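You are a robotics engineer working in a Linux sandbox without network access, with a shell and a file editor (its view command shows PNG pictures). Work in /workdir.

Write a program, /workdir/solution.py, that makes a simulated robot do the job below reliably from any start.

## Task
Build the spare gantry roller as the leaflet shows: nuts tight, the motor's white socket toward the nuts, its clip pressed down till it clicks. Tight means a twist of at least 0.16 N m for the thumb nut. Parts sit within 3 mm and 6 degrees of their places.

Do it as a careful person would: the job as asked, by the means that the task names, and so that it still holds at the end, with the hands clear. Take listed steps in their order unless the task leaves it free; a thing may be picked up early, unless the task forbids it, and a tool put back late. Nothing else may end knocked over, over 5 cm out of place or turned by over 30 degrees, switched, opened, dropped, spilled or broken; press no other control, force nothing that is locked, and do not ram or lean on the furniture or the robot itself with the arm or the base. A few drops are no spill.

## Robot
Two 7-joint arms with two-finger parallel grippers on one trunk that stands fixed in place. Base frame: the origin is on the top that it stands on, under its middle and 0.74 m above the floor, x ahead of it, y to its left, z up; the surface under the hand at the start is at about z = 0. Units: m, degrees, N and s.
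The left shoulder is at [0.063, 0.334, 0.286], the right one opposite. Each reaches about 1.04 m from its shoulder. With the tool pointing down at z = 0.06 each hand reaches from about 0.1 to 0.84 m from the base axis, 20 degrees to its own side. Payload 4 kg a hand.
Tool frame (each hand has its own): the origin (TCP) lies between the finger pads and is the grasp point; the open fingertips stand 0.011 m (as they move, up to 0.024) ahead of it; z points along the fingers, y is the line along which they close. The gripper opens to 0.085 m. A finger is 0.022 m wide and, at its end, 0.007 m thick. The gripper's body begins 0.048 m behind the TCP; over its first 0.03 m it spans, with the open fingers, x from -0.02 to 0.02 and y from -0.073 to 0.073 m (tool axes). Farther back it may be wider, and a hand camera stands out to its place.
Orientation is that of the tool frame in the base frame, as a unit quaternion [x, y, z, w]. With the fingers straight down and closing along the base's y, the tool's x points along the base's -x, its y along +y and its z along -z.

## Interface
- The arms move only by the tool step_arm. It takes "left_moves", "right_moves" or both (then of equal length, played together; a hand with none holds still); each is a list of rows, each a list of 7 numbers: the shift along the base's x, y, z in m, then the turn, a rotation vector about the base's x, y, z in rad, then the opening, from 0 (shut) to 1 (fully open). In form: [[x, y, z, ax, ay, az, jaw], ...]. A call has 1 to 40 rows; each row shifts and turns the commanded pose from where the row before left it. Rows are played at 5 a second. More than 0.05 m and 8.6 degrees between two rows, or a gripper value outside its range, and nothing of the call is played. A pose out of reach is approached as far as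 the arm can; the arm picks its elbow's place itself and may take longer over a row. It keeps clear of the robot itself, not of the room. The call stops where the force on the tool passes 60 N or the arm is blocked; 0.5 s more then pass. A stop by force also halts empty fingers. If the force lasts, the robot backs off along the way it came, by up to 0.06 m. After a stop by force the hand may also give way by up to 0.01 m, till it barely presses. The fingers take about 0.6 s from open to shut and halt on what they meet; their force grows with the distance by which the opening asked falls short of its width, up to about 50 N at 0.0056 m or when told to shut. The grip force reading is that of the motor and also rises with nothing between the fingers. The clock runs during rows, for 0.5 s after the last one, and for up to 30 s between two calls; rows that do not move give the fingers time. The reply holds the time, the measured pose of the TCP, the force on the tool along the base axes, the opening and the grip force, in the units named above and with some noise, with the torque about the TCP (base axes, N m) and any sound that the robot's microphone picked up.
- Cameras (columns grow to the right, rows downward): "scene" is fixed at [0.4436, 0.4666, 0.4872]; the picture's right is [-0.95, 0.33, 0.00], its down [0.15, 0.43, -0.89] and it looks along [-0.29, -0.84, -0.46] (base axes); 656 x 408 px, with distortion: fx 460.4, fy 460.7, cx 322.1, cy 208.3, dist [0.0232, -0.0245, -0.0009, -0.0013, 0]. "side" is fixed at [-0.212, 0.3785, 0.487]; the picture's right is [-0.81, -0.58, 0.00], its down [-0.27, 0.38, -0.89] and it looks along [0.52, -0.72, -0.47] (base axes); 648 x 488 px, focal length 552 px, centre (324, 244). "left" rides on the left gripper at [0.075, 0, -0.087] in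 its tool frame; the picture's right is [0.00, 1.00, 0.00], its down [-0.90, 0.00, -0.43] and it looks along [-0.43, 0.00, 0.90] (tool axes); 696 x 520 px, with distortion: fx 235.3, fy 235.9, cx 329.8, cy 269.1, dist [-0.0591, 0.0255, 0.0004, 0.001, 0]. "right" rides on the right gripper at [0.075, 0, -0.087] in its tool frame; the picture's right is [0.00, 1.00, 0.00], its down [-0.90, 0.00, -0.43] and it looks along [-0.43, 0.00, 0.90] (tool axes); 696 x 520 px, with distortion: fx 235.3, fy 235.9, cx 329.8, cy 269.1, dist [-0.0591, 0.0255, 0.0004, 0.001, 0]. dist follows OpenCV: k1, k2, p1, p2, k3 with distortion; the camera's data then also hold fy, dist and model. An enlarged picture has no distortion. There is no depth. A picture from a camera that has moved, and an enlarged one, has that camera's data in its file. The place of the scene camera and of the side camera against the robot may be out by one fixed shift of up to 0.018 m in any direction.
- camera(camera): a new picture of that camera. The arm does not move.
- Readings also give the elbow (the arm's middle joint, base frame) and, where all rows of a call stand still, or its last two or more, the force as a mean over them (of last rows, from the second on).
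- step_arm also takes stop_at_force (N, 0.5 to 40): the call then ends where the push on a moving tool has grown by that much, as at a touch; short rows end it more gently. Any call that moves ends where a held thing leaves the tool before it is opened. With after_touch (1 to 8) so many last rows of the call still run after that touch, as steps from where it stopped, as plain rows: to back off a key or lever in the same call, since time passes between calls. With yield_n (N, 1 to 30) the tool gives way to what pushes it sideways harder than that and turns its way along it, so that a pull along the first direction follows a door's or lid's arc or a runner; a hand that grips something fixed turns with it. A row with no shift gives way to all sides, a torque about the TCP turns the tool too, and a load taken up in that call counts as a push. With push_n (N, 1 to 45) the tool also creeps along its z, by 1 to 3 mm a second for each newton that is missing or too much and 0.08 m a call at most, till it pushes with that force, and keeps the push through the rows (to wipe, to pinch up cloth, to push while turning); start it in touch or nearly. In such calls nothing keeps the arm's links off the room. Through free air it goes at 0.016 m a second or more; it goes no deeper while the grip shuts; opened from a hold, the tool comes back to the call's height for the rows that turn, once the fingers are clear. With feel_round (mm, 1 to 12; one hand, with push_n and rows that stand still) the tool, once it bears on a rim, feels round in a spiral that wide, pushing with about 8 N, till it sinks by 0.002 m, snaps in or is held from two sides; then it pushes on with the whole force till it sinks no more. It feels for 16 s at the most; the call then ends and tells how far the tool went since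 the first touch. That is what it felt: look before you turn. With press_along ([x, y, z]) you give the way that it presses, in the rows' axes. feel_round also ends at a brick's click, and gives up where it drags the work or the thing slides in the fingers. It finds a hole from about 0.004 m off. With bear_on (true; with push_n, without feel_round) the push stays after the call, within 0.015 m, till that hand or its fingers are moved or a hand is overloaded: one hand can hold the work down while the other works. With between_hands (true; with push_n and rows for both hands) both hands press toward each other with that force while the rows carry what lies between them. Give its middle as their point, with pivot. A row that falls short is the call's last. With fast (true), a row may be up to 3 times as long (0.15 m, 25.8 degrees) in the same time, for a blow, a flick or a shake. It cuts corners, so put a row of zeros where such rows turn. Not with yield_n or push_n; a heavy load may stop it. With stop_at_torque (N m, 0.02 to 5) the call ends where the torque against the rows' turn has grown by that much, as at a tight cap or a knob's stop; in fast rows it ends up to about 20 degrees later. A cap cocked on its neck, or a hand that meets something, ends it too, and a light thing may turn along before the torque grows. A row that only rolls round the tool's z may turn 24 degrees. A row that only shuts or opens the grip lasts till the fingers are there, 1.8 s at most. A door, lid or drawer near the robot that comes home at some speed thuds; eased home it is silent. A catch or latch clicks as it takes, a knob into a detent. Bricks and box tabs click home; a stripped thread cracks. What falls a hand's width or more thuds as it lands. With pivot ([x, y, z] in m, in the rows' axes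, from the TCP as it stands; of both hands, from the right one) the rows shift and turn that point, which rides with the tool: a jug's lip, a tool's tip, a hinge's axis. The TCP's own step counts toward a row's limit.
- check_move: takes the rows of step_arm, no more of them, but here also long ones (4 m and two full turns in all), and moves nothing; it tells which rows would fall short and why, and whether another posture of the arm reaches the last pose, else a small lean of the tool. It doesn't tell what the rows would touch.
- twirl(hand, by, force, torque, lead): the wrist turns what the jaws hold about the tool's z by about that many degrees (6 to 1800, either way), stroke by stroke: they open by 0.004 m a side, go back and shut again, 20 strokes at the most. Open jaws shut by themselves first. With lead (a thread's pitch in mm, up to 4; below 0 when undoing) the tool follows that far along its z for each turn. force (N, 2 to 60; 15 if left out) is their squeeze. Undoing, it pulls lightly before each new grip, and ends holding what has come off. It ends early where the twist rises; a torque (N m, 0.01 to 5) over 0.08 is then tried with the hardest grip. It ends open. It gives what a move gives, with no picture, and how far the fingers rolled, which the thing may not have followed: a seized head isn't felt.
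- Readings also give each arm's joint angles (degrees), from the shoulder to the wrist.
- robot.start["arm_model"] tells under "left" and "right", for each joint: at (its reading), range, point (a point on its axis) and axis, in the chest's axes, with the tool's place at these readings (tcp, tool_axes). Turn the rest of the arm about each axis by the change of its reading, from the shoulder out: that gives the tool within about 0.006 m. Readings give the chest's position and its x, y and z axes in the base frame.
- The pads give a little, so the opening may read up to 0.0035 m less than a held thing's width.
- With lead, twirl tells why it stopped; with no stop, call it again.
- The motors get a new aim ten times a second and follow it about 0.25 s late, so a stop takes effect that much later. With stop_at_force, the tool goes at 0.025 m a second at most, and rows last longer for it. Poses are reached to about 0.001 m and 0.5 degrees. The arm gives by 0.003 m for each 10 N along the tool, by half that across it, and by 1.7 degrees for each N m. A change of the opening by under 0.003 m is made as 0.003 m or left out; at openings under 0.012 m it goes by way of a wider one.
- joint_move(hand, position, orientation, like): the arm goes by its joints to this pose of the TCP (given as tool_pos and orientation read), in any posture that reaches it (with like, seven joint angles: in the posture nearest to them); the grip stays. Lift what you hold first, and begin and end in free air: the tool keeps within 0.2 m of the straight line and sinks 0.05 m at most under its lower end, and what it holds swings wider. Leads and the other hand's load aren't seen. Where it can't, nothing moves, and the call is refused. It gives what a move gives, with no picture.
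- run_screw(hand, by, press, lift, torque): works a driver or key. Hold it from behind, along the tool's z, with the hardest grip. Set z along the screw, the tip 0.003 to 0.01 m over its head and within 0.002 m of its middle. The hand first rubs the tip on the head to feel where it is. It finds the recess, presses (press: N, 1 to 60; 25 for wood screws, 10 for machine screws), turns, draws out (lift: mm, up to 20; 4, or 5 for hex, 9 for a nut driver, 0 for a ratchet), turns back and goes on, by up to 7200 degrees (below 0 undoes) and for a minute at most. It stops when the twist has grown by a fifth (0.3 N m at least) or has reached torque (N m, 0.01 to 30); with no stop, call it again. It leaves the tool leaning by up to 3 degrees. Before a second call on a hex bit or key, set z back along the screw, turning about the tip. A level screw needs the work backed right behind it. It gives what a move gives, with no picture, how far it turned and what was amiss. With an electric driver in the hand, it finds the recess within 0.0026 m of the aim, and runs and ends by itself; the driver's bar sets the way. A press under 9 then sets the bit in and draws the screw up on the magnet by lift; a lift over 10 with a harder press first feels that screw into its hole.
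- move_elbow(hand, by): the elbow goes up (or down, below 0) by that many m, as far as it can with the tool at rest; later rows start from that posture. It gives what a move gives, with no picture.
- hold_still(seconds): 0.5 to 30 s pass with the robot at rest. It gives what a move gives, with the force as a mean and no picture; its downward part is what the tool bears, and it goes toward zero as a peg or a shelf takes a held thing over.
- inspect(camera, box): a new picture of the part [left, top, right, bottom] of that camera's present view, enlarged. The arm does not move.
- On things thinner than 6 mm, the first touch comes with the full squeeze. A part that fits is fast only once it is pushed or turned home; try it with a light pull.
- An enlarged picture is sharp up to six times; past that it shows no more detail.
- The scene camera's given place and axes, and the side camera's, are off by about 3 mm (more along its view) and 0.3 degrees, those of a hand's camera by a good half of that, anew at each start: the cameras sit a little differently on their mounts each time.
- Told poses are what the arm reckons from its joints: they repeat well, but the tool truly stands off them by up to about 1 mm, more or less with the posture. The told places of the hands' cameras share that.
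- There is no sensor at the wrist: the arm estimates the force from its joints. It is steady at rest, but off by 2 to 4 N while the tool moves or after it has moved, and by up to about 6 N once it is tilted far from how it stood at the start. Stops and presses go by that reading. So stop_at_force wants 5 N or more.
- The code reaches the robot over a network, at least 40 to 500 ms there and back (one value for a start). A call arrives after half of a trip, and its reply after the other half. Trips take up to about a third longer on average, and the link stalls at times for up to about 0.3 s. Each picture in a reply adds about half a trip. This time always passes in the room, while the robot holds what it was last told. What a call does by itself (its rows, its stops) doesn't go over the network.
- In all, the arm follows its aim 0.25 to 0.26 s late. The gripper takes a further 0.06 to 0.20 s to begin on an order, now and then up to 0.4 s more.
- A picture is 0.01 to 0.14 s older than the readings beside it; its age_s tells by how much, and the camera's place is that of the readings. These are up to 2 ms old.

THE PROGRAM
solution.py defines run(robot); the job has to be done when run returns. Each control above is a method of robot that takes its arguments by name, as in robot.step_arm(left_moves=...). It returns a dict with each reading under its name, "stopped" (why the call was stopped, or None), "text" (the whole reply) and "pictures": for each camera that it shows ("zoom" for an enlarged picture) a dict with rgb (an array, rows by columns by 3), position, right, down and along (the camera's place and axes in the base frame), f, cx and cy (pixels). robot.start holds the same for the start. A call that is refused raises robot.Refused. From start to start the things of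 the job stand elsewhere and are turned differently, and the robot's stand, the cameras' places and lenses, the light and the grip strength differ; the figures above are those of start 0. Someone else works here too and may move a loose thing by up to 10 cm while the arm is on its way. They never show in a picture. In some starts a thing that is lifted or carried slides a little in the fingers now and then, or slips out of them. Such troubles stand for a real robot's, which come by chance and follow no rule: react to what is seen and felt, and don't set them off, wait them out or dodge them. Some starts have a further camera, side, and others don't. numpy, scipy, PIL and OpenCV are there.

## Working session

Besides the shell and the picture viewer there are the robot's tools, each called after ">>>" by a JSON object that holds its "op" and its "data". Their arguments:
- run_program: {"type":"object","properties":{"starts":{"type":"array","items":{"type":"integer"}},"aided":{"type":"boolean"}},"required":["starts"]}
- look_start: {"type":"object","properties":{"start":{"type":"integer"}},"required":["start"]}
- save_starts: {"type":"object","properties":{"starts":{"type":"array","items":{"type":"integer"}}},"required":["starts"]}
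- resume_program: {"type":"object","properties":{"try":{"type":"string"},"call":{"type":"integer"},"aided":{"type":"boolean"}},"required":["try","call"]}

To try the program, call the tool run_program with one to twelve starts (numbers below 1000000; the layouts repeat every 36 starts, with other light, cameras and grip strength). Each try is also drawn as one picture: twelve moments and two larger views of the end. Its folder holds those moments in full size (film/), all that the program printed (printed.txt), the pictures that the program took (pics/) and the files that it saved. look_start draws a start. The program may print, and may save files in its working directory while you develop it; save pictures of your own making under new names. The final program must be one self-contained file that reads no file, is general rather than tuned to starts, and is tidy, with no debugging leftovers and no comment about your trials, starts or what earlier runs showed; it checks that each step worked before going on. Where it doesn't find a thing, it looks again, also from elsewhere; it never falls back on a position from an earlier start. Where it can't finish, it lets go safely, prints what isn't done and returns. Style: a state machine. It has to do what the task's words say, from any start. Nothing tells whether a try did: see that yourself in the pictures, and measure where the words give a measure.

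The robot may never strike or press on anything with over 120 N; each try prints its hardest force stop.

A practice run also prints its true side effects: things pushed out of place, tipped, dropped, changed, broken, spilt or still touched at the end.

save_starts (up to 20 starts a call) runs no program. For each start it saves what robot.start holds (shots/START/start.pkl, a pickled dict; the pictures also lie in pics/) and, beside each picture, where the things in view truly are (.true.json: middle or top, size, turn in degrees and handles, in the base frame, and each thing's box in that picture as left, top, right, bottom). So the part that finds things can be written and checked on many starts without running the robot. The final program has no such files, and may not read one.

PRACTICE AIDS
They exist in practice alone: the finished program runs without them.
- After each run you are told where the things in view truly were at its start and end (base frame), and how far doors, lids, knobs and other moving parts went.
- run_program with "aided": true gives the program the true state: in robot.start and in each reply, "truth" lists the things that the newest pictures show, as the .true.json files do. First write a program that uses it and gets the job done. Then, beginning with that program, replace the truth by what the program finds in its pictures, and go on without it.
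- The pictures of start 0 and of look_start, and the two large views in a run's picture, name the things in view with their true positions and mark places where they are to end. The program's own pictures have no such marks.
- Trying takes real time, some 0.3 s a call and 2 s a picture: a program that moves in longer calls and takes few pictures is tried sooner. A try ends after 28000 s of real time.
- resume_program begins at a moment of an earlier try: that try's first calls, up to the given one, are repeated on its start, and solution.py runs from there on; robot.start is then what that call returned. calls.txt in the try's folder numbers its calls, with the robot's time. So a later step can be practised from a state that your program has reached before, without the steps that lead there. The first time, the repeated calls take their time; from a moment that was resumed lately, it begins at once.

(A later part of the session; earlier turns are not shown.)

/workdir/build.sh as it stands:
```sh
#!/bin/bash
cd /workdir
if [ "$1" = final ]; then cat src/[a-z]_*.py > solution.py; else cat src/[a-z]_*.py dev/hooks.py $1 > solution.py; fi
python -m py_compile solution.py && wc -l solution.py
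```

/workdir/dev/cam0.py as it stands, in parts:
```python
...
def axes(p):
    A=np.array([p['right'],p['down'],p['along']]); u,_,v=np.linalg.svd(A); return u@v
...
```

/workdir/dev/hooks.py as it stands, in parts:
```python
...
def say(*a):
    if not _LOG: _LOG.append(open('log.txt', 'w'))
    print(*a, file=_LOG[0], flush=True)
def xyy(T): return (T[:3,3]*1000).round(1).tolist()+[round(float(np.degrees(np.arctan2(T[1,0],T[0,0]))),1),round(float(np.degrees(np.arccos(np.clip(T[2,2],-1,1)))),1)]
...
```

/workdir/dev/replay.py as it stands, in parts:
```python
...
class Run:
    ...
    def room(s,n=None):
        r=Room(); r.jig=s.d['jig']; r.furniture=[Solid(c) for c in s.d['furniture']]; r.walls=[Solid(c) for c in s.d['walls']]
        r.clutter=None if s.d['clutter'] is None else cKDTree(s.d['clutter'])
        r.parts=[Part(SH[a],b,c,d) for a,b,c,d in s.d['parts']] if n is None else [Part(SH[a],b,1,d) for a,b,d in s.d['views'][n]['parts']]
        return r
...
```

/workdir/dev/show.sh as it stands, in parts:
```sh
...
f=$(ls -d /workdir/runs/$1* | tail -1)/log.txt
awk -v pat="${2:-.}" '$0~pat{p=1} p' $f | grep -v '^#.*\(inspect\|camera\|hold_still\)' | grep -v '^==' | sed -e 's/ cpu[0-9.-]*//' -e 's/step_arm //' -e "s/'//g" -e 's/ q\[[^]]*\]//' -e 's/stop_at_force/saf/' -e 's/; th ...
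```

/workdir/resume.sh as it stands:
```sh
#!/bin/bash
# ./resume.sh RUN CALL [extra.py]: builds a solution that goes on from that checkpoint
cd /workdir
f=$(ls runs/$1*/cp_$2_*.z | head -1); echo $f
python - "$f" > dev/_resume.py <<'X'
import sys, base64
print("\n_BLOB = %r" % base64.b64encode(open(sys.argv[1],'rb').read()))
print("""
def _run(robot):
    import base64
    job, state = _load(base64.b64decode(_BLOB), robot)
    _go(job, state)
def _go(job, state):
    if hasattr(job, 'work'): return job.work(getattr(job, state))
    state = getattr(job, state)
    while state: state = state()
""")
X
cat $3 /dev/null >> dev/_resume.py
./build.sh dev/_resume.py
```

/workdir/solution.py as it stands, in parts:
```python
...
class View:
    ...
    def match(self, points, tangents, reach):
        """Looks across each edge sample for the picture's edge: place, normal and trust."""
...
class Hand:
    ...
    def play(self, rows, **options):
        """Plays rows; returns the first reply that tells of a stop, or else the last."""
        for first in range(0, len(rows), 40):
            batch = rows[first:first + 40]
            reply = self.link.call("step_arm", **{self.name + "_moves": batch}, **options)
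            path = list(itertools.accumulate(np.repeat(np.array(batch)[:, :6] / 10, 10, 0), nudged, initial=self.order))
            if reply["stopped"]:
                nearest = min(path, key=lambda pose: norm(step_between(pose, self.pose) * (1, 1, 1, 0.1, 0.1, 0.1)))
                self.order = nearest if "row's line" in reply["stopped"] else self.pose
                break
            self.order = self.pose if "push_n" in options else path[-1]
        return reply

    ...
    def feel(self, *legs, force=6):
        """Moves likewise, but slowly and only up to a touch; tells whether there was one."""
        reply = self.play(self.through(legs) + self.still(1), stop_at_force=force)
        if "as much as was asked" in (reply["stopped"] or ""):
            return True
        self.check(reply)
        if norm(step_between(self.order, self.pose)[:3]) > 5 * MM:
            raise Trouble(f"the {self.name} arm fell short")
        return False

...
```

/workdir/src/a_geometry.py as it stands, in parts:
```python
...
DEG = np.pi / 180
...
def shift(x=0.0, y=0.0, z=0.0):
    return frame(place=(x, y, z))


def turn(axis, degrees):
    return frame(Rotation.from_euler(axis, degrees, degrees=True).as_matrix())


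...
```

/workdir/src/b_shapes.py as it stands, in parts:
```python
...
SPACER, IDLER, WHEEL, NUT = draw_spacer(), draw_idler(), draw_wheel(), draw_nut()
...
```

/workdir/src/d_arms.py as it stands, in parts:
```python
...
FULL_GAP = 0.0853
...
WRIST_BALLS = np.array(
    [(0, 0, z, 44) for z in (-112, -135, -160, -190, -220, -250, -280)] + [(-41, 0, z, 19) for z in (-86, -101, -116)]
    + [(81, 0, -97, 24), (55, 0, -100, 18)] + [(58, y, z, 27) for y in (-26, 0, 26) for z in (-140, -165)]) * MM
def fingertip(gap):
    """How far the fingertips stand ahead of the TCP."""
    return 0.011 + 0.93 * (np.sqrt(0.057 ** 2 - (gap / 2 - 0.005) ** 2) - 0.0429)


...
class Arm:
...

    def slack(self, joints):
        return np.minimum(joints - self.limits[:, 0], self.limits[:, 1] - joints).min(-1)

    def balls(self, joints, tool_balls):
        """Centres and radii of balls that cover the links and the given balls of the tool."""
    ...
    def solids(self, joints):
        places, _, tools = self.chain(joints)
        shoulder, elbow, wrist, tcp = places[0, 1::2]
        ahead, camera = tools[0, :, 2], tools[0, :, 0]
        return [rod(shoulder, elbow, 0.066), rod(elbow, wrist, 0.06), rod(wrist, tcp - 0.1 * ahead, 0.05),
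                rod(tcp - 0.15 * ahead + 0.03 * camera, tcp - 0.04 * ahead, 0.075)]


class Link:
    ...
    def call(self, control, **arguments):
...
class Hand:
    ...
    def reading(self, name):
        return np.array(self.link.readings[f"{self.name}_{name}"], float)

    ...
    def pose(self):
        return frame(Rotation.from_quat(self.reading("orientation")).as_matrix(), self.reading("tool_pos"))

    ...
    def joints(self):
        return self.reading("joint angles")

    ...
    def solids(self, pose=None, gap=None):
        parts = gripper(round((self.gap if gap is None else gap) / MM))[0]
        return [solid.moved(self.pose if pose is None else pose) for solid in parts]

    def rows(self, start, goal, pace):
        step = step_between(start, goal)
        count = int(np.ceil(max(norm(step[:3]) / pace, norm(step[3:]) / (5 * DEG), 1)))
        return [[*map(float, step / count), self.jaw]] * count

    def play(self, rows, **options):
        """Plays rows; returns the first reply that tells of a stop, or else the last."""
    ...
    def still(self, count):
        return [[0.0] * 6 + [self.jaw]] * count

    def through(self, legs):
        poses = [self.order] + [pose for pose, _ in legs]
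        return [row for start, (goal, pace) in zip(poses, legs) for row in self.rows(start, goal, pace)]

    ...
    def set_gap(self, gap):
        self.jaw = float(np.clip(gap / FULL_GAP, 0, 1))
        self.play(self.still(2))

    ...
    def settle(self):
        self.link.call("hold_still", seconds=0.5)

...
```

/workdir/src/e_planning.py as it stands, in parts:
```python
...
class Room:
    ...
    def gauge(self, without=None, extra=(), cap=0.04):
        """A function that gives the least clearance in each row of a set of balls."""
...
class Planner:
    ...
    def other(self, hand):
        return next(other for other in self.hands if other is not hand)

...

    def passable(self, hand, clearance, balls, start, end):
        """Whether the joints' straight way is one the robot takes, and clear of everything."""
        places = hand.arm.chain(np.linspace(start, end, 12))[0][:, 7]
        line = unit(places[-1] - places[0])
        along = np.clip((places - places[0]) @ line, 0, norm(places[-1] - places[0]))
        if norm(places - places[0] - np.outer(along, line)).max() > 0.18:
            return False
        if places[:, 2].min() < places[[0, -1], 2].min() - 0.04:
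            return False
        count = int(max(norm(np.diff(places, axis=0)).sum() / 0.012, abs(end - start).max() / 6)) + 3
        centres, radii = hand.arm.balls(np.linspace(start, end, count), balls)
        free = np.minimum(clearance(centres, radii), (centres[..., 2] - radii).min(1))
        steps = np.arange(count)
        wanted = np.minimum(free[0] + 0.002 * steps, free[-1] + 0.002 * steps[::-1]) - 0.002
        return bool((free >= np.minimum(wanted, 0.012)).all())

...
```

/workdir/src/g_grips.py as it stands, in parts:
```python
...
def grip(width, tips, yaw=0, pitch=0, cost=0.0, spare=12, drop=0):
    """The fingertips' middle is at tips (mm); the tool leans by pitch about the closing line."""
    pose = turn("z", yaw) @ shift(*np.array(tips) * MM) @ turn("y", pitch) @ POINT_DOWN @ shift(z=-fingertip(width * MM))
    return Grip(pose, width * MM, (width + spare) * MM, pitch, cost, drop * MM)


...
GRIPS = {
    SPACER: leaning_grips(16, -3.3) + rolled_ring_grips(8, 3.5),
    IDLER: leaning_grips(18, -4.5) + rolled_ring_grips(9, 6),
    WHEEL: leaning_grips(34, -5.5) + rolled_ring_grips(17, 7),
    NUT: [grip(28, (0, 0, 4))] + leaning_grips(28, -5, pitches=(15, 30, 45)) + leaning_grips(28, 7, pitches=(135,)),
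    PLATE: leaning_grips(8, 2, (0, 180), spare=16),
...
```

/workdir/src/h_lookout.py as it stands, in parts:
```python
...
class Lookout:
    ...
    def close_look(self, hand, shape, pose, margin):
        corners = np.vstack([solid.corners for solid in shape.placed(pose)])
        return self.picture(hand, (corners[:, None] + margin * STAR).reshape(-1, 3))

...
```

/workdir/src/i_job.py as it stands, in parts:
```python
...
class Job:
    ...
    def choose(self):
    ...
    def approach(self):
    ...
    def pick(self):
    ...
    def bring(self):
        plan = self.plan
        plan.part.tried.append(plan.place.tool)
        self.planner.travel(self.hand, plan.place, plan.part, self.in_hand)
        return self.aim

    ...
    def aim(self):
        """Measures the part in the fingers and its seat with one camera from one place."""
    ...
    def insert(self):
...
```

View /workdir/runs/015_start3/film.png

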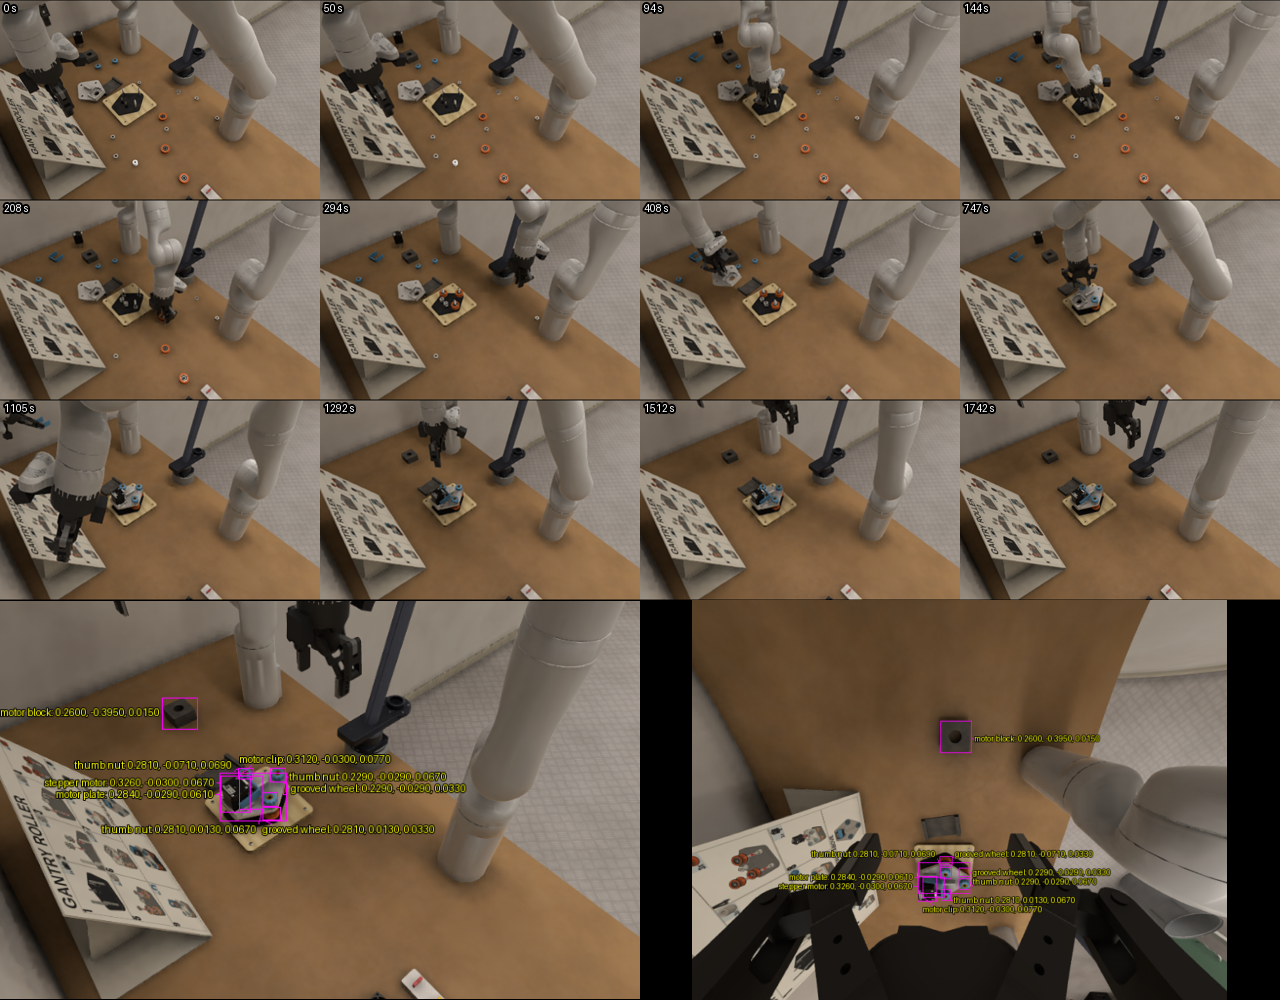

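```bash
cd /workdir && ls -la --time-style=full-iso runs/015_start3/log.txt runs/015_start3/solution.py | cut -c30-; sed -n '296,306p;343,500p' runs/015_start3/log.txt | grep -v '^#.*\(inspect\|camera\|hold_still\|joint_move\)' | grep -v '^==' | sed -e 's/ cpu[0-9.-]*//' -e 's/step_arm //' -e "s/'//g" -e 's/ q\[[^]]*\]//' -e 's/stop_at_force/saf/' -e 's/; the commanded pose is now the measured one//' -e 's/  */ /g' | cut -c1-420 | head -60
```

```text
15 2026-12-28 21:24:39.106652646 +0000 runs/015_start3/log.txt
51 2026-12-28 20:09:00.481476252 +0000 runs/015_start3/solution.py
plan spacer [58.6, 259.2, 4.8, -1.0, 0.1] right pitch -30 cost 36.0 pick 6.5 place 13.5 [ 45. 62. -72. 106. 91. 45. 128.] [ 85. 28. -3. 124. 46. 46. 40.] 
locate spacer [61.0, 260.8, 7.6, -1.0, 0.3] [ 2.4 1.6 2.7 0.1 -0.3 -0. ] sup0.92 col0.90 seen1.00
#154 t341.4 right {saf: 8} 16rows d[ 2.2 1.6 -72.3] jaw28.0 -> [ 61.1 254.8 91. ] F[1.2, -0.4, 2.1] gap28.0 gf0 | right hand out of reach, approached as far as the arm can: row 3 (row 3: the arm would meet the robots body; short by 0.003 m and 0.0 degrees)
#155 t344.7 right 8rows d[-0.4 -0.1 90. ] jaw28.0 -> [ 61.4 255.1 131.8] F[-1.2, -0.9, 0.0] gap28.0 gf0 | right hand out of reach, approached as far as the arm can: row 6 (row 6: the arm would meet the robots body; short by 0.017 m and 0.0 degrees)
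TROUBLE in pick : the right arm fell short
plan plate [375.7, -200.4, 13.8, 103.8, 9.7] right pitch 0 cost 8.1 pick 0.1 place 0.1 [ 17. 26. 2. 115. -10. 47. 96.] [ 53. 24. -0. 116. 0. 40. -53.] 
#176 t396.6 right 2rows d[0. 0. 0.] jaw24.0 -> [230.5 -28.3 169.8] F[-0.9, -1.9, 1.7] gap24.0 gf0
locate plate [376.2, -200.8, 16.7, 103.8, 9.4] [ 0.5 -0.4 2.9 -0.2 -0.3 -0.1] sup0.88 col1.00 seen0.93
#179 t404.3 right {saf: 8} 16rows d[ 0.4 -0.3 -72. ] jaw24.0 -> [ 379.9 -201.8 42.2] F[-0.1, 0.6, 1.7] gap24.0 gf0
#180 t405.8 right 2rows d[0. 0. 0.] jaw0.0 -> [ 379.8 -201.8 42.5] F[0.9, -0.5, 2.4] gap8.0 gf37
#181 t408.0 right 7rows d[-0.3 0.3 90. ] jaw0.0 -> [ 379.1 -201.6 132.1] F[0.4, 0.3, -1.6] gap8.0 gf37
held plate [-2. -0.1 -0.4 0.1 -0.1 0. ] sup0.78 col1.00 seen0.86
seat [-0.2 -0.1 0.3 0. -0.1 0.1] sup0.90 seen0.11
#185 t419.9 right {saf: 6} 13rows d[ 1.7 -0.1 -36.7] jaw0.0 -> [283. -28. 100.2] F[-0.3, -1.4, 1.6] gap8.0 gf37 T[0.23, -0.04, 0.01] STOP:stopped in row 8 (r touch
#186 t425.8 right {push_n: 8, feel_round: 3, press_along: [0, 0, -1]} 3rows d[0. 0. 0.] jaw0.0 -> [281. -30. 84.1] F[0.2, -0.7, 2.3] gap8.0 gf36 | the right tool went since the first touch: [-0.0028, -0.0018, -0.0158] T[0.11, -0.21, 0.01] STOP:stopped in row 3 (right hand): it sank and bears again, or is held from two sides
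inserted [-2.5 -1.8 -0.8 0.1 -0.1 -0.1] entry 15.3
#187 t427.3 right 2rows d[0. 0. 0.] jaw24.0 -> [280.9 -30. 84. ] F[0.0, -0.3, 1.3] gap24.0 gf0
#188 t428.9 right 4rows d[ 0. 0. 56.5] jaw24.0 -> [281. -29.9 140.4] F[0.0, -0.1, -0.3] gap24.0 gf0
on_seat plate True [-0.9 -1.2 -0.8 0.5 1.1 -0.1] [0.8 1. 0.81]
plan nut [520.7, -402.2, 9.0, 6.6, 0.3] right pitch 0 cost 7.1 pick 1.4 place 1.0 [ -9. 34. -0. 99. 0. 47. -104.] [ 57. 27. -0. 109. 0. 44. -117.] 
#190 t432.6 right 2rows d[0. 0. 0.] jaw40.0 -> [281. -29.8 140.6] F[0.5, 0.3, 0.0] gap40.0 gf0
locate nut [520.6, -403.5, 9.3, 6.6, 0.9] [-0.2 -1.3 0.3 0.8 -0.3 0. ] sup0.75 col1.00 seen1.00
#194 t442.2 right {saf: 8} 17rows d[ -0.3 -1.7 -74.7] jaw40.0 -> [ 520.3 -403.2 36.5] F[0.3, -0.6, 2.6] gap40.0 gf0
#195 t443.5 right 2rows d[0. 0. 0.] jaw0.0 -> [ 520.4 -403.2 36.7] F[0.2, -0.6, 3.1] gap28.0 gf37
#196 t445.9 right 8rows d[-0.4 -1.1 90. ] jaw0.0 -> [ 520. -404.1 126.9] F[-0.4, -0.3, -0.1] gap28.0 gf37
held nut [-1.4 -0. 1.9 -0.5 -0.7 0. ] sup0.77 col0.99 seen0.96
seat [-1.9 -1. -0.6 0.2 1.1 -0.2] sup0.69 seen0.96
#201 t455.2 right {saf: 6} 12rows d[ 0.3 -2.4 -31.6] jaw0.0 -> [282.1 11.2 101.9] F[0.6, -0.7, 3.0] gap28.0 gf37 T[0.12, 0.05, -0.01] STOP:stopped in row 10 ( touch
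inserted [ 0.1 -0.3 5.2 -0.2 -0. 0.1] entry 7.5
#202 t516.1 twirl right {by: 720, lead: 1.25, torque: 0.25, force: 15} -> [280.3 14.1 96.5] F[0.4, -1.1, 1.4] gap41.3 gf0 | fingers rolled: 720.0 / strokes: 6
#204 t575.3 twirl right {by: 720, lead: 1.25, torque: 0.25, force: 15} -> [279.8 14.4 92.3] F[-0.4, 0.0, 1.8] gap41.3 gf0 | fingers rolled: 720.0 / strokes: 6
#206 t628.8 twirl right {by: 720, lead: 1.25, torque: 0.25, force: 15} -> [281.8 13.6 90.2] F[-0.2, -1.0, -0.4] gap41.3 gf0 | fingers rolled: 499.0 / strokes: 6 STOP:the twist at the wrist rose to the torque asked for
#208 t630.3 right 2rows d[0. 0. 0.] jaw40.0 -> [281.8 13.6 90.2] F[-0.3, -0.9, -0.2] gap41.3 gf0
#209 t631.8 right 4rows d[ 0. 0. 57.1] jaw40.0 -> [281.9 13.4 148.5] F[-1.2, -1.4, -0.3] gap41.3 gf0
on_seat nut True [-1.6 -1.1 -1.5 0. 0.5 11.6] [0.72 1. 1. ]
plan nut [266.1, -308.4, 8.3, 40.6, 0.1] left pitch 0 cost 22.1 pick 0.1 place 1.0 [72. 60. -0. 43. -0. 77. 67.] [61. 31. -0. 99. -0. 50. 59.] 
mount [-0.2 0.6 -1.3 -0. 0.1 0.1] jig [280.1, -29.7, 0.0, 0.2, 0.1]
#222 t661.7 left 2rows d[0. 0. 0.] jaw40.0 -> [281.4 -28.2 199.9] F[0.4, -0.4, 0.5] gap39.5 gf0
locate nut [264.8, -310.4, 8.6, 40.6, 0.7] [-1.3 -2.1 0.4 0.4 -0.6 -0. ] sup0.70 col1.00 seen1.00
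#225 t676.4 left {saf: 8} 17rows d[ -1.5 -2.2 -74.6] jaw40.0 -> [ 264.1 -310.8 35.5] F[1.2, -0.8, 0.8] gap39.5 gf0
#226 t677.9 left 2rows d[0. 0. 0.] jaw0.0 -> [ 264.4 -310.9 36.3] F[1.4, -0.4, 0.7] gap28.5 gf36
#227 t680.1 left 7rows d[-0.7 -0.5 90. ] jaw0.0 -> [ 263.4 -311.6 126.7] F[0.8, -0.6, -0.4] gap28.5 gf37
held nut [-2.2 0.4 3.2 -0.3 -1.5 0. ] sup0.69 col0.93 seen0.98
seat [-0.9 -0.3 -0.8 -0.1 0.8 1.3] sup0.73 seen0.61
#231 t687.9 left {saf: 6} 13rows d[ 0.9 -1.3 -36. ] jaw0.0 -> [282. -71.3 102.4] F[0.0, 0.9, 1.2] gap28.5 gf37 T[0.12, -0.05, 0.19] STOP:stopped in row 11 ( touch
inserted [-0.9 0.1 4.6 -0. -0. 0. ] entry 7.7
#232 t746.6 twirl left {by: 720, lead: 1.25, torque: 0.25, force: 15} -> [280.9 -70.5 100.6] F[1.2, -1.0, -0.2] gap42.5 gf0 | fingers rolled: 720.0 / strokes: 6
#234 t805.4 twirl left {by: 720, lead: 1.25, torque: 0.25, force: 15} -> [281.3 -70.3 99. ] F[0.3, 1.1, 0.5] gap42.5 gf0 | fingers rolled: 720.0 / strokes: 6
#236 t836.2 twirl left {by: 720, lead: 1.25, torque: 0.25, force: 15} -> [281.6 -69.9 101.8] F[1.3, -0.2, -0.1] gap0.0 gf30 | fingers rolled: 188.0 / strokes: 3 STOP:the grip shut on nothing
#238 t838.1 left 2rows d[0. 0. 0.] jaw40.0 -> [281.6 -69.9 101.7] F[0.9, -0.3, -1.0] gap40.0 gf0
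#239 t839.6 left 4rows d[ 0. 0. 50.9] jaw40.0 -> [281.8 -70.2 152.6] F[0.8, 0.5, -1.0] gap40.0 gf0
on_seat nut True [ 0.4 0.3 -0.8 0.6 -0. 4.8] [0.78 1. 1. ]
plan nut [182.0, -289.3, 8.4, -0.3, 0.1] left pitch -15 cost 29.2 pick 0.1 place 0.1 [ 74. 64. 0. 38. -10. 89. -42.] [ 60. 73. 0. 17. -13. 97. -60.] ASIDE [341.1, -289.4, 9.2, 180.0, 0.0]
locate nut [179.7, -290.5, 7.1, -0.3, 0.6] [-2.3 -1.2 -1.3 0.2 0.6 -0. ] sup0.70 col0.98 seen1.00
#243 t852.6 left {saf: 8} 17rows d[ -2.1 -1.3 -76.3] jaw40.0 -> [ 181.1 -290.9 27.3] F[0.3, -0.9, -0.1] gap40.0 gf0
#244 t853.9 left 2rows d[0. 0. 0.] jaw0.0 -> [ 181.2 -290.9 27.4] F[0.4, -0.8, 0.3] gap28.5 gf37
#245 t856.2 left 8rows d[ 0.7 -0.3 90. ] jaw0.0 -> [ 181.9 -291.6 117.4] F[-0.6, -1.0, -0.4] gap28.5 gf37
held nut [-1.4 0.3 1.1 0.3 -1. -0.1] sup0.69 col1.00 seen0.97
#248 t863.7 left {saf: 6} 20rows d[ 1.2 0.4 -75.2] jaw0.0 -> [ 342.6 -289.4 28.6] F[0.7, -0.4, 0.4] gap28.5 gf37
inserted [-0.1 -0.3 -1.8 0.2 0.1 -0.2] entry 5.0
```

```bash
cd /workdir/runs/015_start3 && python - <<'X'
import glob,os,re
L=open('log.txt').read().split('\n'); T={}; C={}
cpu=0
for l in L:
    m=re.match(r'#(\d+) t([\d.]+) cpu([\d.-]+)',l)
    if m: cpu+=float(m[3]); T[int(m[1])]=float(m[2]); C[int(m[1])]=cpu
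t0=os.path.getmtime('solution.py')
fs=sorted(glob.glob('cp_*'),key=lambda f:int(f.split('_')[1]))
print(' | '.join('%s t%d cpu%d real%d'%(f[3:-2],T[int(f.split('_')[1])],C[int(f.split('_')[1])],os.path.getmtime(f)-t0) for f in fs if 'aim' not in f and (int(f.split('_')[1])>170 or int(f.split('_')[1])%3==0)))
X
sed -n '476,600p' log.txt | grep -v '^#.*\(inspect\|camera\|hold_still\|joint_move\)' | grep -v '^==' | sed -e 's/ cpu[0-9.-]*//' -e 's/step_arm //' -e "s/'//g" -e 's/ q\[[^]]*\]//' -e 's/stop_at_force/saf/' -e 's/; the commanded pose is now the measured one//' -e 's/  */ /g' | cut -c1-300 | head -52
```

```text
75_choose t174 cpu25 real211 | 87_choose t198 cpu26 real243 | 138_choose t304 cpu31 real390 | 150_choose t329 cpu33 real433 | 175_choose t394 cpu39 real542 | 189_choose t428 cpu40 real655 | 201_tighten t455 cpu43 real689 | 210_choose t631 cpu43 real1661 | 231_tighten t687 cpu45 real1718 | 240_choose t839 cpu45 real2458 | 250_choose t867 cpu50 real2488 | 259_tighten t886 cpu51 real2517 | 268_choose t1050 cpu51 real3456 | 283_choose t1088 cpu52 real3552 | 297_press t1123 cpu53 real3620 | 314_choose t1159 cpu54 real3760 | 314_seek t1159 cpu54 real3760 | 323_choose t1169 cpu62 real3784 | 323_seek t1169 cpu62 real3784 | 355_seek t1225 cpu90 real3856 | 355_choose t1225 cpu90 real3856 | 387_seek t1282 cpu114 real3927 | 387_choose t1282 cpu114 real3927 | 424_choose t1340 cpu141 real4009 | 424_seek t1340 cpu141 real4009 | 456_seek t1398 cpu166 real4088 | 456_choose t1398 cpu166 real4088 | 492_choose t1461 cpu194 real4173 | 492_seek t1461 cpu194 real4173 | 523_seek t1512 cpu217 real4240 | 523_choose t1512 cpu217 real4240 | 554_choose t1558 cpu238 real4302 | 554_seek t1558 cpu238 real4302 | 586_choose t1608 cpu260 real4367 | 586_seek t1608 cpu260 real4367 | 617_choose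 t1657 cpu280 real4426 | 617_seek t1657 cpu280 real4426 | 647_seek t1696 cpu298 real4479 | 647_choose t1696 cpu298 real4479
locate nut [342.6, -288.9, 7.7, -180.0, 0.6] [ 1.6 0.5 -1.4 0.1 0.6 0. ] sup0.78 col1.00 seen1.00
#253 t874.4 left {saf: 8} 17rows d[ 1.8 0.5 -76.4] jaw40.0 -> [ 343.4 -288.4 34.7] F[1.0, -1.3, 1.0] gap40.0 gf0
#254 t875.8 left 2rows d[0. 0. 0.] jaw0.0 -> [ 343.5 -288.5 35. ] F[1.1, -1.2, 1.4] gap28.5 gf37
#255 t878.0 left 7rows d[ 0.7 -0.2 90. ] jaw0.0 -> [ 344.4 -288.7 124.7] F[1.1, 0.3, -0.8] gap28.5 gf37
held nut [-1.2 0.4 2. -0.4 -0.9 0. ] sup0.68 col0.85 seen0.97
seat [-0.5 -0.3 -1.5 0.1 1. 0.4] sup0.76 seen0.77
#259 t886.5 left {saf: 6} 13rows d[ 1.8 -0.5 -37.2] jaw0.0 -> [229.8 -30.3 100.4] F[1.2, -0.4, 0.4] gap28.0 gf37 T[0.21, 0.12, 0.09] STOP:stopped in row 11 ( touch
inserted [-0.6 -0. 3.8 -0.1 -0.1 0.1] entry 7.6
#260 t936.0 twirl left {by: 720, lead: 1.25, torque: 0.25, force: 15} -> [229.5 -29.5 98.4] F[0.7, -0.8, -0.4] gap42.5 gf0 | fingers rolled: 720.0 / strokes: 5
#262 t996.1 twirl left {by: 720, lead: 1.25, torque: 0.25, force: 15} -> [229.5 -29.6 96.3] F[-0.1, -0.1, -0.9] gap41.3 gf0 | fingers rolled: 720.0 / strokes: 6
#264 t1047.8 twirl left {by: 720, lead: 1.25, torque: 0.25, force: 15} -> [229.7 -28.9 95.6] F[-0.2, 0.4, -1.2] gap41.5 gf0 | fingers rolled: 481.0 / strokes: 6 STOP:the twist at the wrist rose to the torque asked for
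#266 t1049.3 left 2rows d[0. 0. 0.] jaw40.0 -> [229.7 -29. 95.6] F[-0.2, 0.4, -1.3] gap41.5 gf0
#267 t1050.9 left 4rows d[ 0. 0. 57.2] jaw40.0 -> [229.6 -29.4 153.5] F[1.5, -0.2, -1.1] gap41.5 gf0
on_seat nut True [-0. 1. -2. 0.3 0. 22.1] [0.73 0.98 1. ]
plan motor [249.7, -519.8, 27.6, -18.4, 0.0] right pitch 0 cost 15.8 pick 3.6 place 0.2 [-45. 10. -0. 131. 0. 39. 27.] [ 48. 22. -0. 107. 0. 51. -48.] 
#269 t1053.1 right 2rows d[0. 0. 0.] jaw61.8 -> [ 562.2 -406.1 515.8] F[0.8, -0.3, 0.2] gap62.0 gf0
locate motor [249.7, -521.1, 28.2, -18.4, 0.1] [ 0. -1.4 0.6 0. 0.1 0. ] sup0.71 col1.00 seen1.00
#273 t1064.5 right {saf: 8} 17rows d[ 0.1 -1.4 -74.4] jaw61.8 -> [ 250.1 -521.1 70.4] F[-0.5, -1.6, 0.5] gap62.0 gf0
#274 t1066.0 right 2rows d[0. 0. 0.] jaw0.0 -> [ 250.2 -521.4 70.6] F[-0.7, -1.0, 0.8] gap42.0 gf36
#275 t1068.3 right 8rows d[ 0.2 -0.1 90. ] jaw0.0 -> [ 250.6 -521.6 161.1] F[1.9, -0.5, -4.0] gap42.0 gf37
held motor [-2.5 0.2 -0.4 -0.5 0.1 0.1] sup0.64 col0.90 seen0.94
seat [ 0.5 1.8 -0.5 0.3 0.5 -0.3] sup0.80 seen0.50
#279 t1078.8 right {saf: 6} 21rows d[ 4.1 0.9 -68. ] jaw0.0 -> [332.3 -28.5 109.6] F[0.6, -0.4, -1.6] gap42.0 gf37 T[-0.15, 0.15, -0.12] STOP:stopped in row 17 ( touch
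#280 t1084.3 right {push_n: 8, feel_round: 3, press_along: [0, 0, -1]} 3rows d[0. 0. 0.] jaw0.0 -> [329.6 -29.8 100.9] F[1.0, -0.9, -1.1] gap42.0 gf37 | the right tool went since the first touch: [-0.0029, -0.0016, -0.0084] T[-0.08, 0.11, -0.15] STOP:stopped in row 3 (right hand): it sank and bears 
inserted [-2. -1.3 0.5 -0.7 0.6 -0. ] entry 9.2
#281 t1085.9 right 2rows d[0. 0. 0.] jaw61.8 -> [329.7 -29.6 100.8] F[0.7, -1.3, 1.2] gap61.5 gf0
#282 t1088.0 right 7rows d[ 0. 0. 86.5] jaw61.8 -> [329.7 -29.6 187.7] F[-0.4, 0.8, -0.5] gap61.5 gf0
on_seat motor True [ 1.4 0.2 -0.3 0.1 0.6 -0.2] [0.7 0.97 0.9 ]
plan clip [364.4, -510.6, 10.7, -154.3, 89.7] right pitch 45 cost 27.3 pick 1.0 place 6.5 [-11. 54. -0. 78. 19. 89. 20.] [ 6. 62. -56. 71. 11. 96. 122.] 
locate clip [362.2, -512.6, 11.3, -13.8, 90.1] [-2.2 -2. 0.6 -0.1 0.4 -0.1] sup0.85 col0.98 seen1.00
#287 t1099.3 right {saf: 8} 17rows d[ -2.1 -2.1 -74.8] jaw61.8 -> [ 413.7 -497.5 25.5] F[1.8, 0.6, 3.5] gap61.5 gf0
#288 t1100.7 right 2rows d[0. 0. 0.] jaw45.3 -> [ 413.7 -497.5 25.7] F[1.5, 0.8, 3.2] gap49.5 gf18
#289 t1102.8 right 7rows d[ 0.5 0.2 90. ] jaw45.3 -> [ 414.4 -497.6 115.5] F[2.0, -0.4, 1.6] gap49.5 gf18
held clip [ 0.4 2. 7.1 -0.8 6.3 -0.9] sup0.86 col1.00 seen0.93
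seat [-0.7 -0.3 -0.1 0.2 0.6 -0.3] sup0.72 seen0.42
#295 t1119.7 right {saf: 6} 20rows d[ -0.5 -1.7 -63.2] jaw45.3 -> [341.8 -30.6 121.9] F[1.2, -0.2, 3.9] gap49.5 gf18 T[-0.02, -0.08, -0.18] STOP:stopped in row 18 ( touch
inserted [ 0. 0.5 4.5 -0.2 0.1 0.1] entry 48.0
#296 t1121.0 right 2rows d[0. 0. 0.] jaw63.3 -> [342. -30.8 121.6] F[1.2, -0.9, 3.1] gap63.5 gf0
#297 t1123.0 right 6rows d[ 0. 0. 77.8] jaw63.3 -> [341.5 -30.9 199.8] F[2.0, 0.0, 0.6] gap63.5 gf0
#299 t1125.1 right 2rows d[0. 0. 0.] jaw0.0 -> [341.2 -30.8 199.1] F[2.8, -0.3, 0.5] gap0.0 gf30
#301 t1131.8 right {saf: 6} 13rows d[ 0. 0. -35.] jaw0.0 -> [327.6 -29.6 134.3] F[-0.3, 0.0, -0.2] gap0.0 gf29
#302 t1134.2 right {push_n: 15} 8rows d[0. 0. 0.] jaw0.0 -> [328.1 -29. 131.3] F[-0.5, -2.7, 15.6] gap0.0 gf27
#303 t1136.5 right {push_n: 25} 8rows d[0. 0. 0.] jaw0.0 -> [328.4 -28.6 131.2] F[-1.1, -3.4, 23.7] gap0.0 gf27
#304 t1138.9 right {push_n: 35} 8rows d[0. 0. 0.] jaw0.0 -> [328.8 -28.2 130.9] F[-2.6, -5.7, 35.5] gap0.0 gf27
#305 t1141.2 right {push_n: 45} 8rows d[0. 0. 0.] jaw0.0 -> [329.1 -27.7 130.8] F[-3.4, -6.7, 44.9] gap0.0 gf27
#306 t1142.9 right 5rows d[ 0. 0. 58.5] jaw0.0 -> [327.7 -30.1 168.4] F[1.5, 0.2, -0.6] gap0.0 gf29
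#307 t1144.7 right 2rows d[0. 0. 0.] jaw85.3 -> [327.4 -30.1 168.3] F[2.2, 0.3, -0.4] gap85.3 gf0
on_seat clip False [-3.8 0.2 -1.1 0.2 0.1 0.2] [0.21 0.24 0.78]
on_seat clip False [-1. 4.2 -0.3 -0.2 -0.2 -6.5] [0.18 0. 0.84]
on_seat clip False [-3.5 -0.1 -1.3 0. -0.1 0.3] [0.22 0.22 0.79]
TROUBLE in verify : the clip is not on its seat
parts clip 253,-56,0/2 0.63
```

```bash
cd /workdir
grep -n "^#\(2[89]\|30\|31\)[0-9].*inspect" runs/015_start3/log.txt | cut -d' ' -f1 | tr '\n' ' '; python dev/replay.py 015 286 293 294 298 308 311 && echo ok
```

```text
534:#283 541:#286 552:#293 554:#294 563:#298 574:#308 578:#311 582:#314 590:#317 591:#318 ok
```

View /workdir/view/a.png

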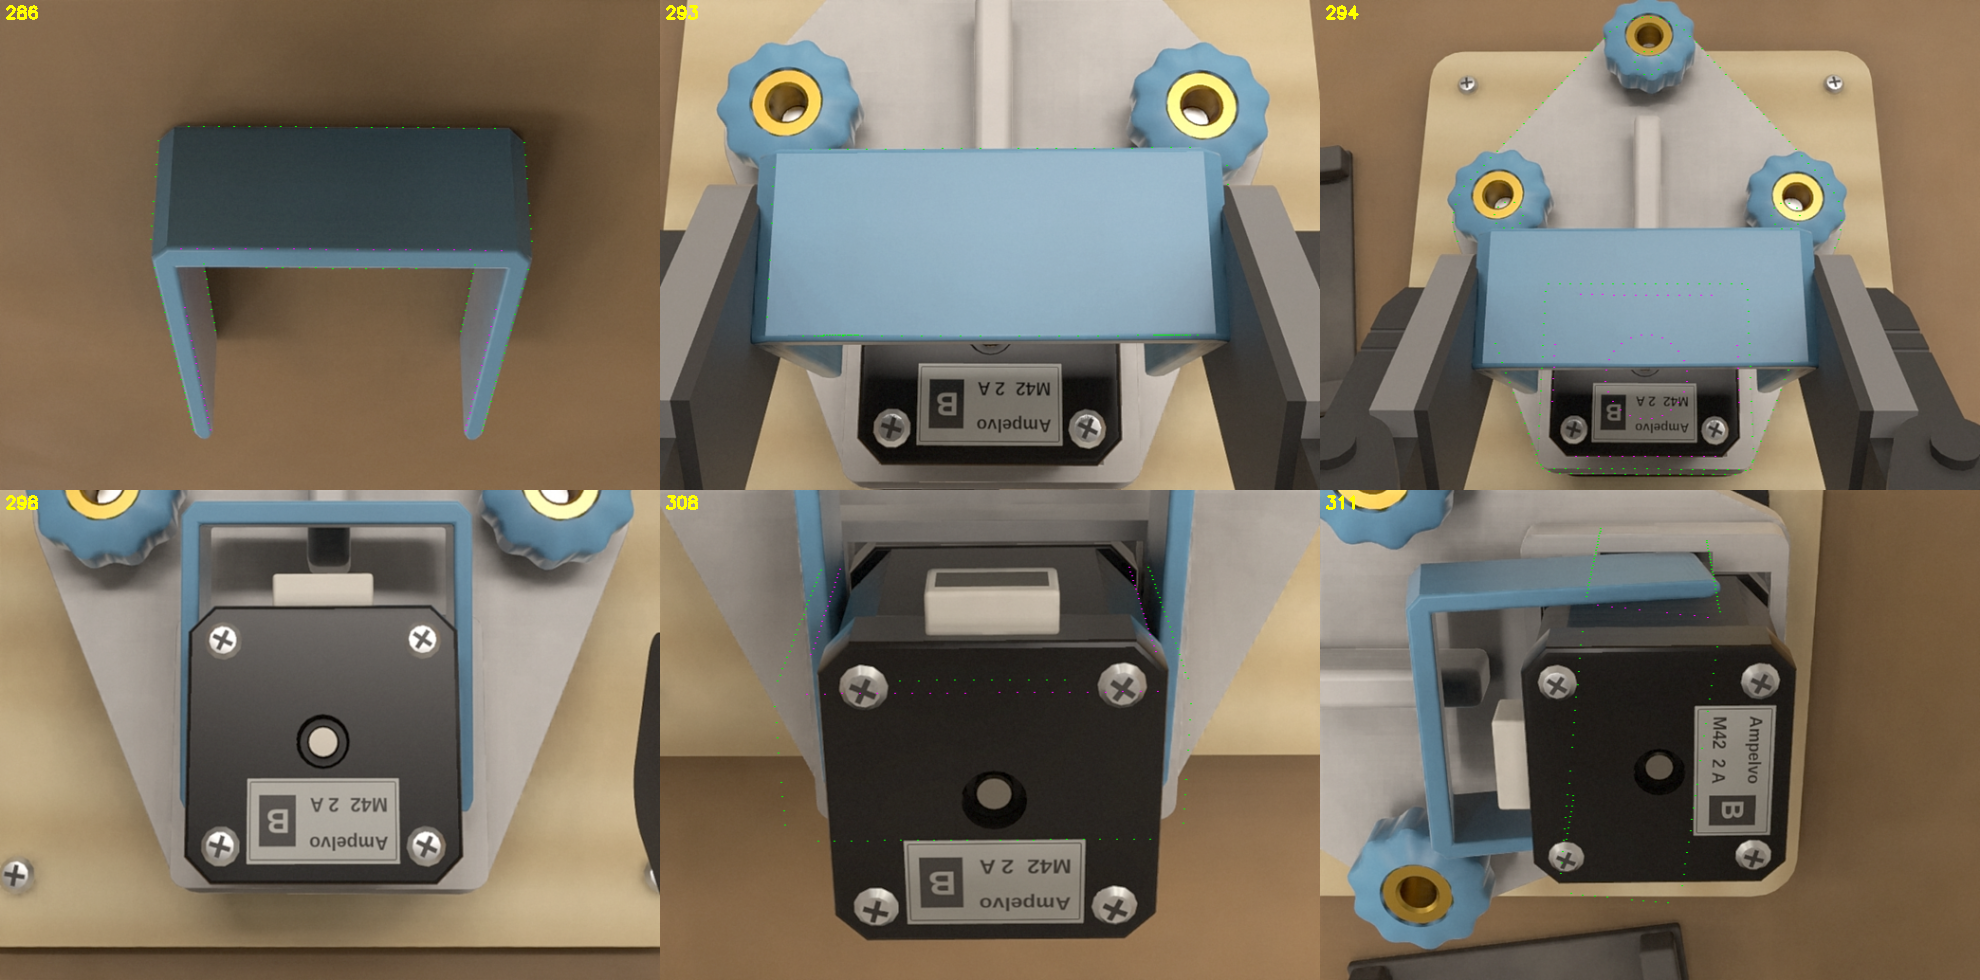

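```bash
cd /workdir && grep "twirl" runs/015_start3/log.txt | grep -o "q\[[^]]*\]" | tr '\n' ' '; python - <<'X'
p='src/e_planning.py'; s=open(p).read()
s=s.replace('''    def passable(self''','''    def roll_range(self, hand, joints):
        """How far the tool may roll back and onward about its z from a posture, in degrees."""
        rolls, idle = np.arange(-340, 341, 5), self.other(hand)
        postures = hand.arm.rolled(joints, rolls)
        clearance = self.room.gauge(extra=idle.arm.solids(idle.joints))
        barred = rolls[(abs(postures[:, 6]) > 162) | (clearance(*hand.arm.balls(postures, WRIST_BALLS)) < 0.01)]
        return barred[barred < 0].max() + 5, barred[barred > 0].min() - 5

    def passable(self''',1)
open(p,'w').write(s)
p='src/d_arms.py'; s=open(p).read()
s=s.replace('''    def slack(self, joints):''','''    def rolled(self, joints, rolls):
        """The postures with the tool rolled about its z by so many degrees."""
        return joints + np.outer(rolls, np.eye(7)[6]) * (self.axes[6] @ self.tool[:, 2])

    def slack(self, joints):''',1)
s=s.replace('''    def through(self, legs):''','''    def roll(self, degrees, pace=23.9):
        """Rows that roll the tool about its z."""
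        count = max(int(np.ceil(abs(degrees) / pace)), 1)
        return [[0.0] * 3 + [*map(float, self.order[:3, 2] * degrees * DEG / count), self.jaw]] * count

    def through(self, legs):''',1)
open(p,'w').write(s)
X
cat > dev/x2.py <<'X'
def _go(job, state):
    t0 = _tm.time()
    def note(s): 
        h = job.hand; say('NOTE', s, 'real %.0f' % (_tm.time() - t0), 'T', h.reading('wrist_torque'), 'F', h.reading('force'), 'q7 %.0f' % h.joints[6])
    GRIPS[NUT][0] = grip(28, (0, 0, 1.5))
    job.choose(); job.approach(); job.pick()
    hand, place = job.hand, job.plan.place
    back, on = job.planner.roll_range(hand, place.joints); say('range', back, on)
    place.joints = hand.arm.rolled(place.joints, [back])[0]; place.tool = place.tool @ turn('z', back); place.hover = place.hover @ turn('z', back)
    job.bring(); job.aim(); job.insert(); note('touch')
    floor = job.goal[2, 3] + 0.005 + fingertip(0.028)
    say('floor', floor, 'order', xyy(hand.order), 'pose', xyy(hand.pose))
    for k in range(9):
        back, on = job.planner.roll_range(hand, hand.joints)
        r = hand.play(hand.roll(on) + hand.still(1), stop_at_torque=0.12); note('stroke %d' % on)
        hand.settle(); note('rest')
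        stopped = r['stopped']
        hand.set_gap(0.034); note('open')
        job.lookout.close_look(hand, NUT, job.goal, 0.01)
        back, on = job.planner.roll_range(hand, hand.joints)
        z = max(floor, hand.pose[2, 3] - 0.002)
        if stopped and k > 1: break
        hand.play(hand.roll(back) + hand.rows(hand.order, shift(z=z - hand.order[2, 3]) @ hand.order, 0.005)); note('back')
        hand.set_gap(0.0255); note('shut')
    hand.play(hand.roll(back + on - 200 if on < 200 else 0))
    job.link.call('twirl', hand=hand.name, by=90, lead=1.25, torque=0.25, force=15); hand.order, hand.jaw = hand.pose, hand.gap / FULL_GAP; note('twirl')
    job.lookout.close_look(hand, NUT, job.goal, 0.01)
    hand.set_gap(0); hand.settle(); note('gripped')
    for k in range(14):
        r = hand.play(hand.roll(4, 2) + hand.still(3)); note('turn +4')
        if 'crack' in r['text']: break
    hand.set_gap(0.034); hand.settle(); note('open')
    job.lookout.close_look(hand, NUT, job.goal, 0.01)
X
./resume.sh 015 189 dev/x2.py
```

```text
q[ 75  32  26 112 -20  42 -98] q[ 72  32  22 112 -20  40 -97] q[ 56  31   0 110  -2  39 -35] q[ 44  36 -22 102  15  44  45] q[ 41  37 -28 102  20  44  41] q[ 46  35 -19 102  12  44  11] q[ 35  38 -44 110  36  48  66] q[ 36  37 -43 111  35  47  67] q[ 45  33 -27 111  21  43  22] runs/015_start3/cp_189_choose.z
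2220 solution.py
```

>>> {"op": "resume_program", "data": {"try": "015_start3", "call": 189}}

```text
start 3: the program ran to its end; ended at 572 s after 88 calls; force stops 0; side effects: none; picture: runs/016_start3/film.png
truly, at the start (base frame, m): spacer middle [0.462, 0.136, 0.005], turned -115.0 degrees; spacer middle [0.427, 0.062, 0.005], turned -155.0 degrees; grooved wheel middle [0.222, 0.114, 0.007], turned 111.0 degrees; spacer middle [0.046, 0.132, 0.005], turned 176.0 degrees; spacer middle [0.059, 0.258, 0.005], turned 132.0 degrees; grooved wheel middle [0.309, 0.229, 0.007], turned 157.0 degrees; spacer middle [0.178, -0.1, 0.005], turned -132.0 degrees; spacer middle [0.248, 0.166, 0.005], turned -14.0 degrees; grooved wheel middle [0.334, 0.352, 0.007], turned 64.0 degrees; belt idler middle [0.425, 0.201, 0.006], turned -166.0 degrees; belt idler middle [0.079, 0.055, 0.006], turned -67.0 degrees; motor plate middle [0.375, -0.2, 0.019], turned 14.0 degrees; stepper motor middle [0.245, -0.52, 0.038], turned -109.0 degrees; thumb nut middle [0.518, -0.405, 0.009], turned -84.0 degrees; thumb nut middle [0.181, -0.291, 0.009], turned 17.0 degrees; thumb nut middle [0.266, -0.311, 0.009], turned -158.0 degrees
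truly, at the end (base frame, m): spacer middle [0.281, -0.072, 0.045], turned -128.0 degrees; spacer middle [0.281, -0.072, 0.021], turned -138.0 degrees; grooved wheel middle [0.281, 0.013, 0.033], turned 97.0 degrees; spacer middle [0.281, 0.012, 0.045], turned 148.0 degrees; spacer middle [0.23, -0.029, 0.045], turned -20.0 degrees; grooved wheel middle [0.281, -0.072, 0.033], turned 128.0 degrees; spacer middle [0.282, 0.013, 0.021], turned -169.0 degrees; spacer middle [0.23, -0.029, 0.021], turned -27.0 degrees; grooved wheel middle [0.23, -0.029, 0.033], turned 18.0 degrees; belt idler middle [0.308, -0.016, 0.037], turned -175.0 degrees; belt idler middle [0.307, -0.044, 0.037], turned -56.0 degrees; motor plate middle [0.284, -0.029, 0.061], turned -90.0 degrees; stepper motor middle [0.245, -0.52, 0.038], turned -109.0 degrees; thumb nut middle [0.281, 0.012, 0.073], turned -10.0 degrees; thumb nut middle [0.181, -0.291, 0.009], turned 17.0 degrees; thumb nut middle [0.266, -0.311, 0.009], turned -158.0 degrees
```

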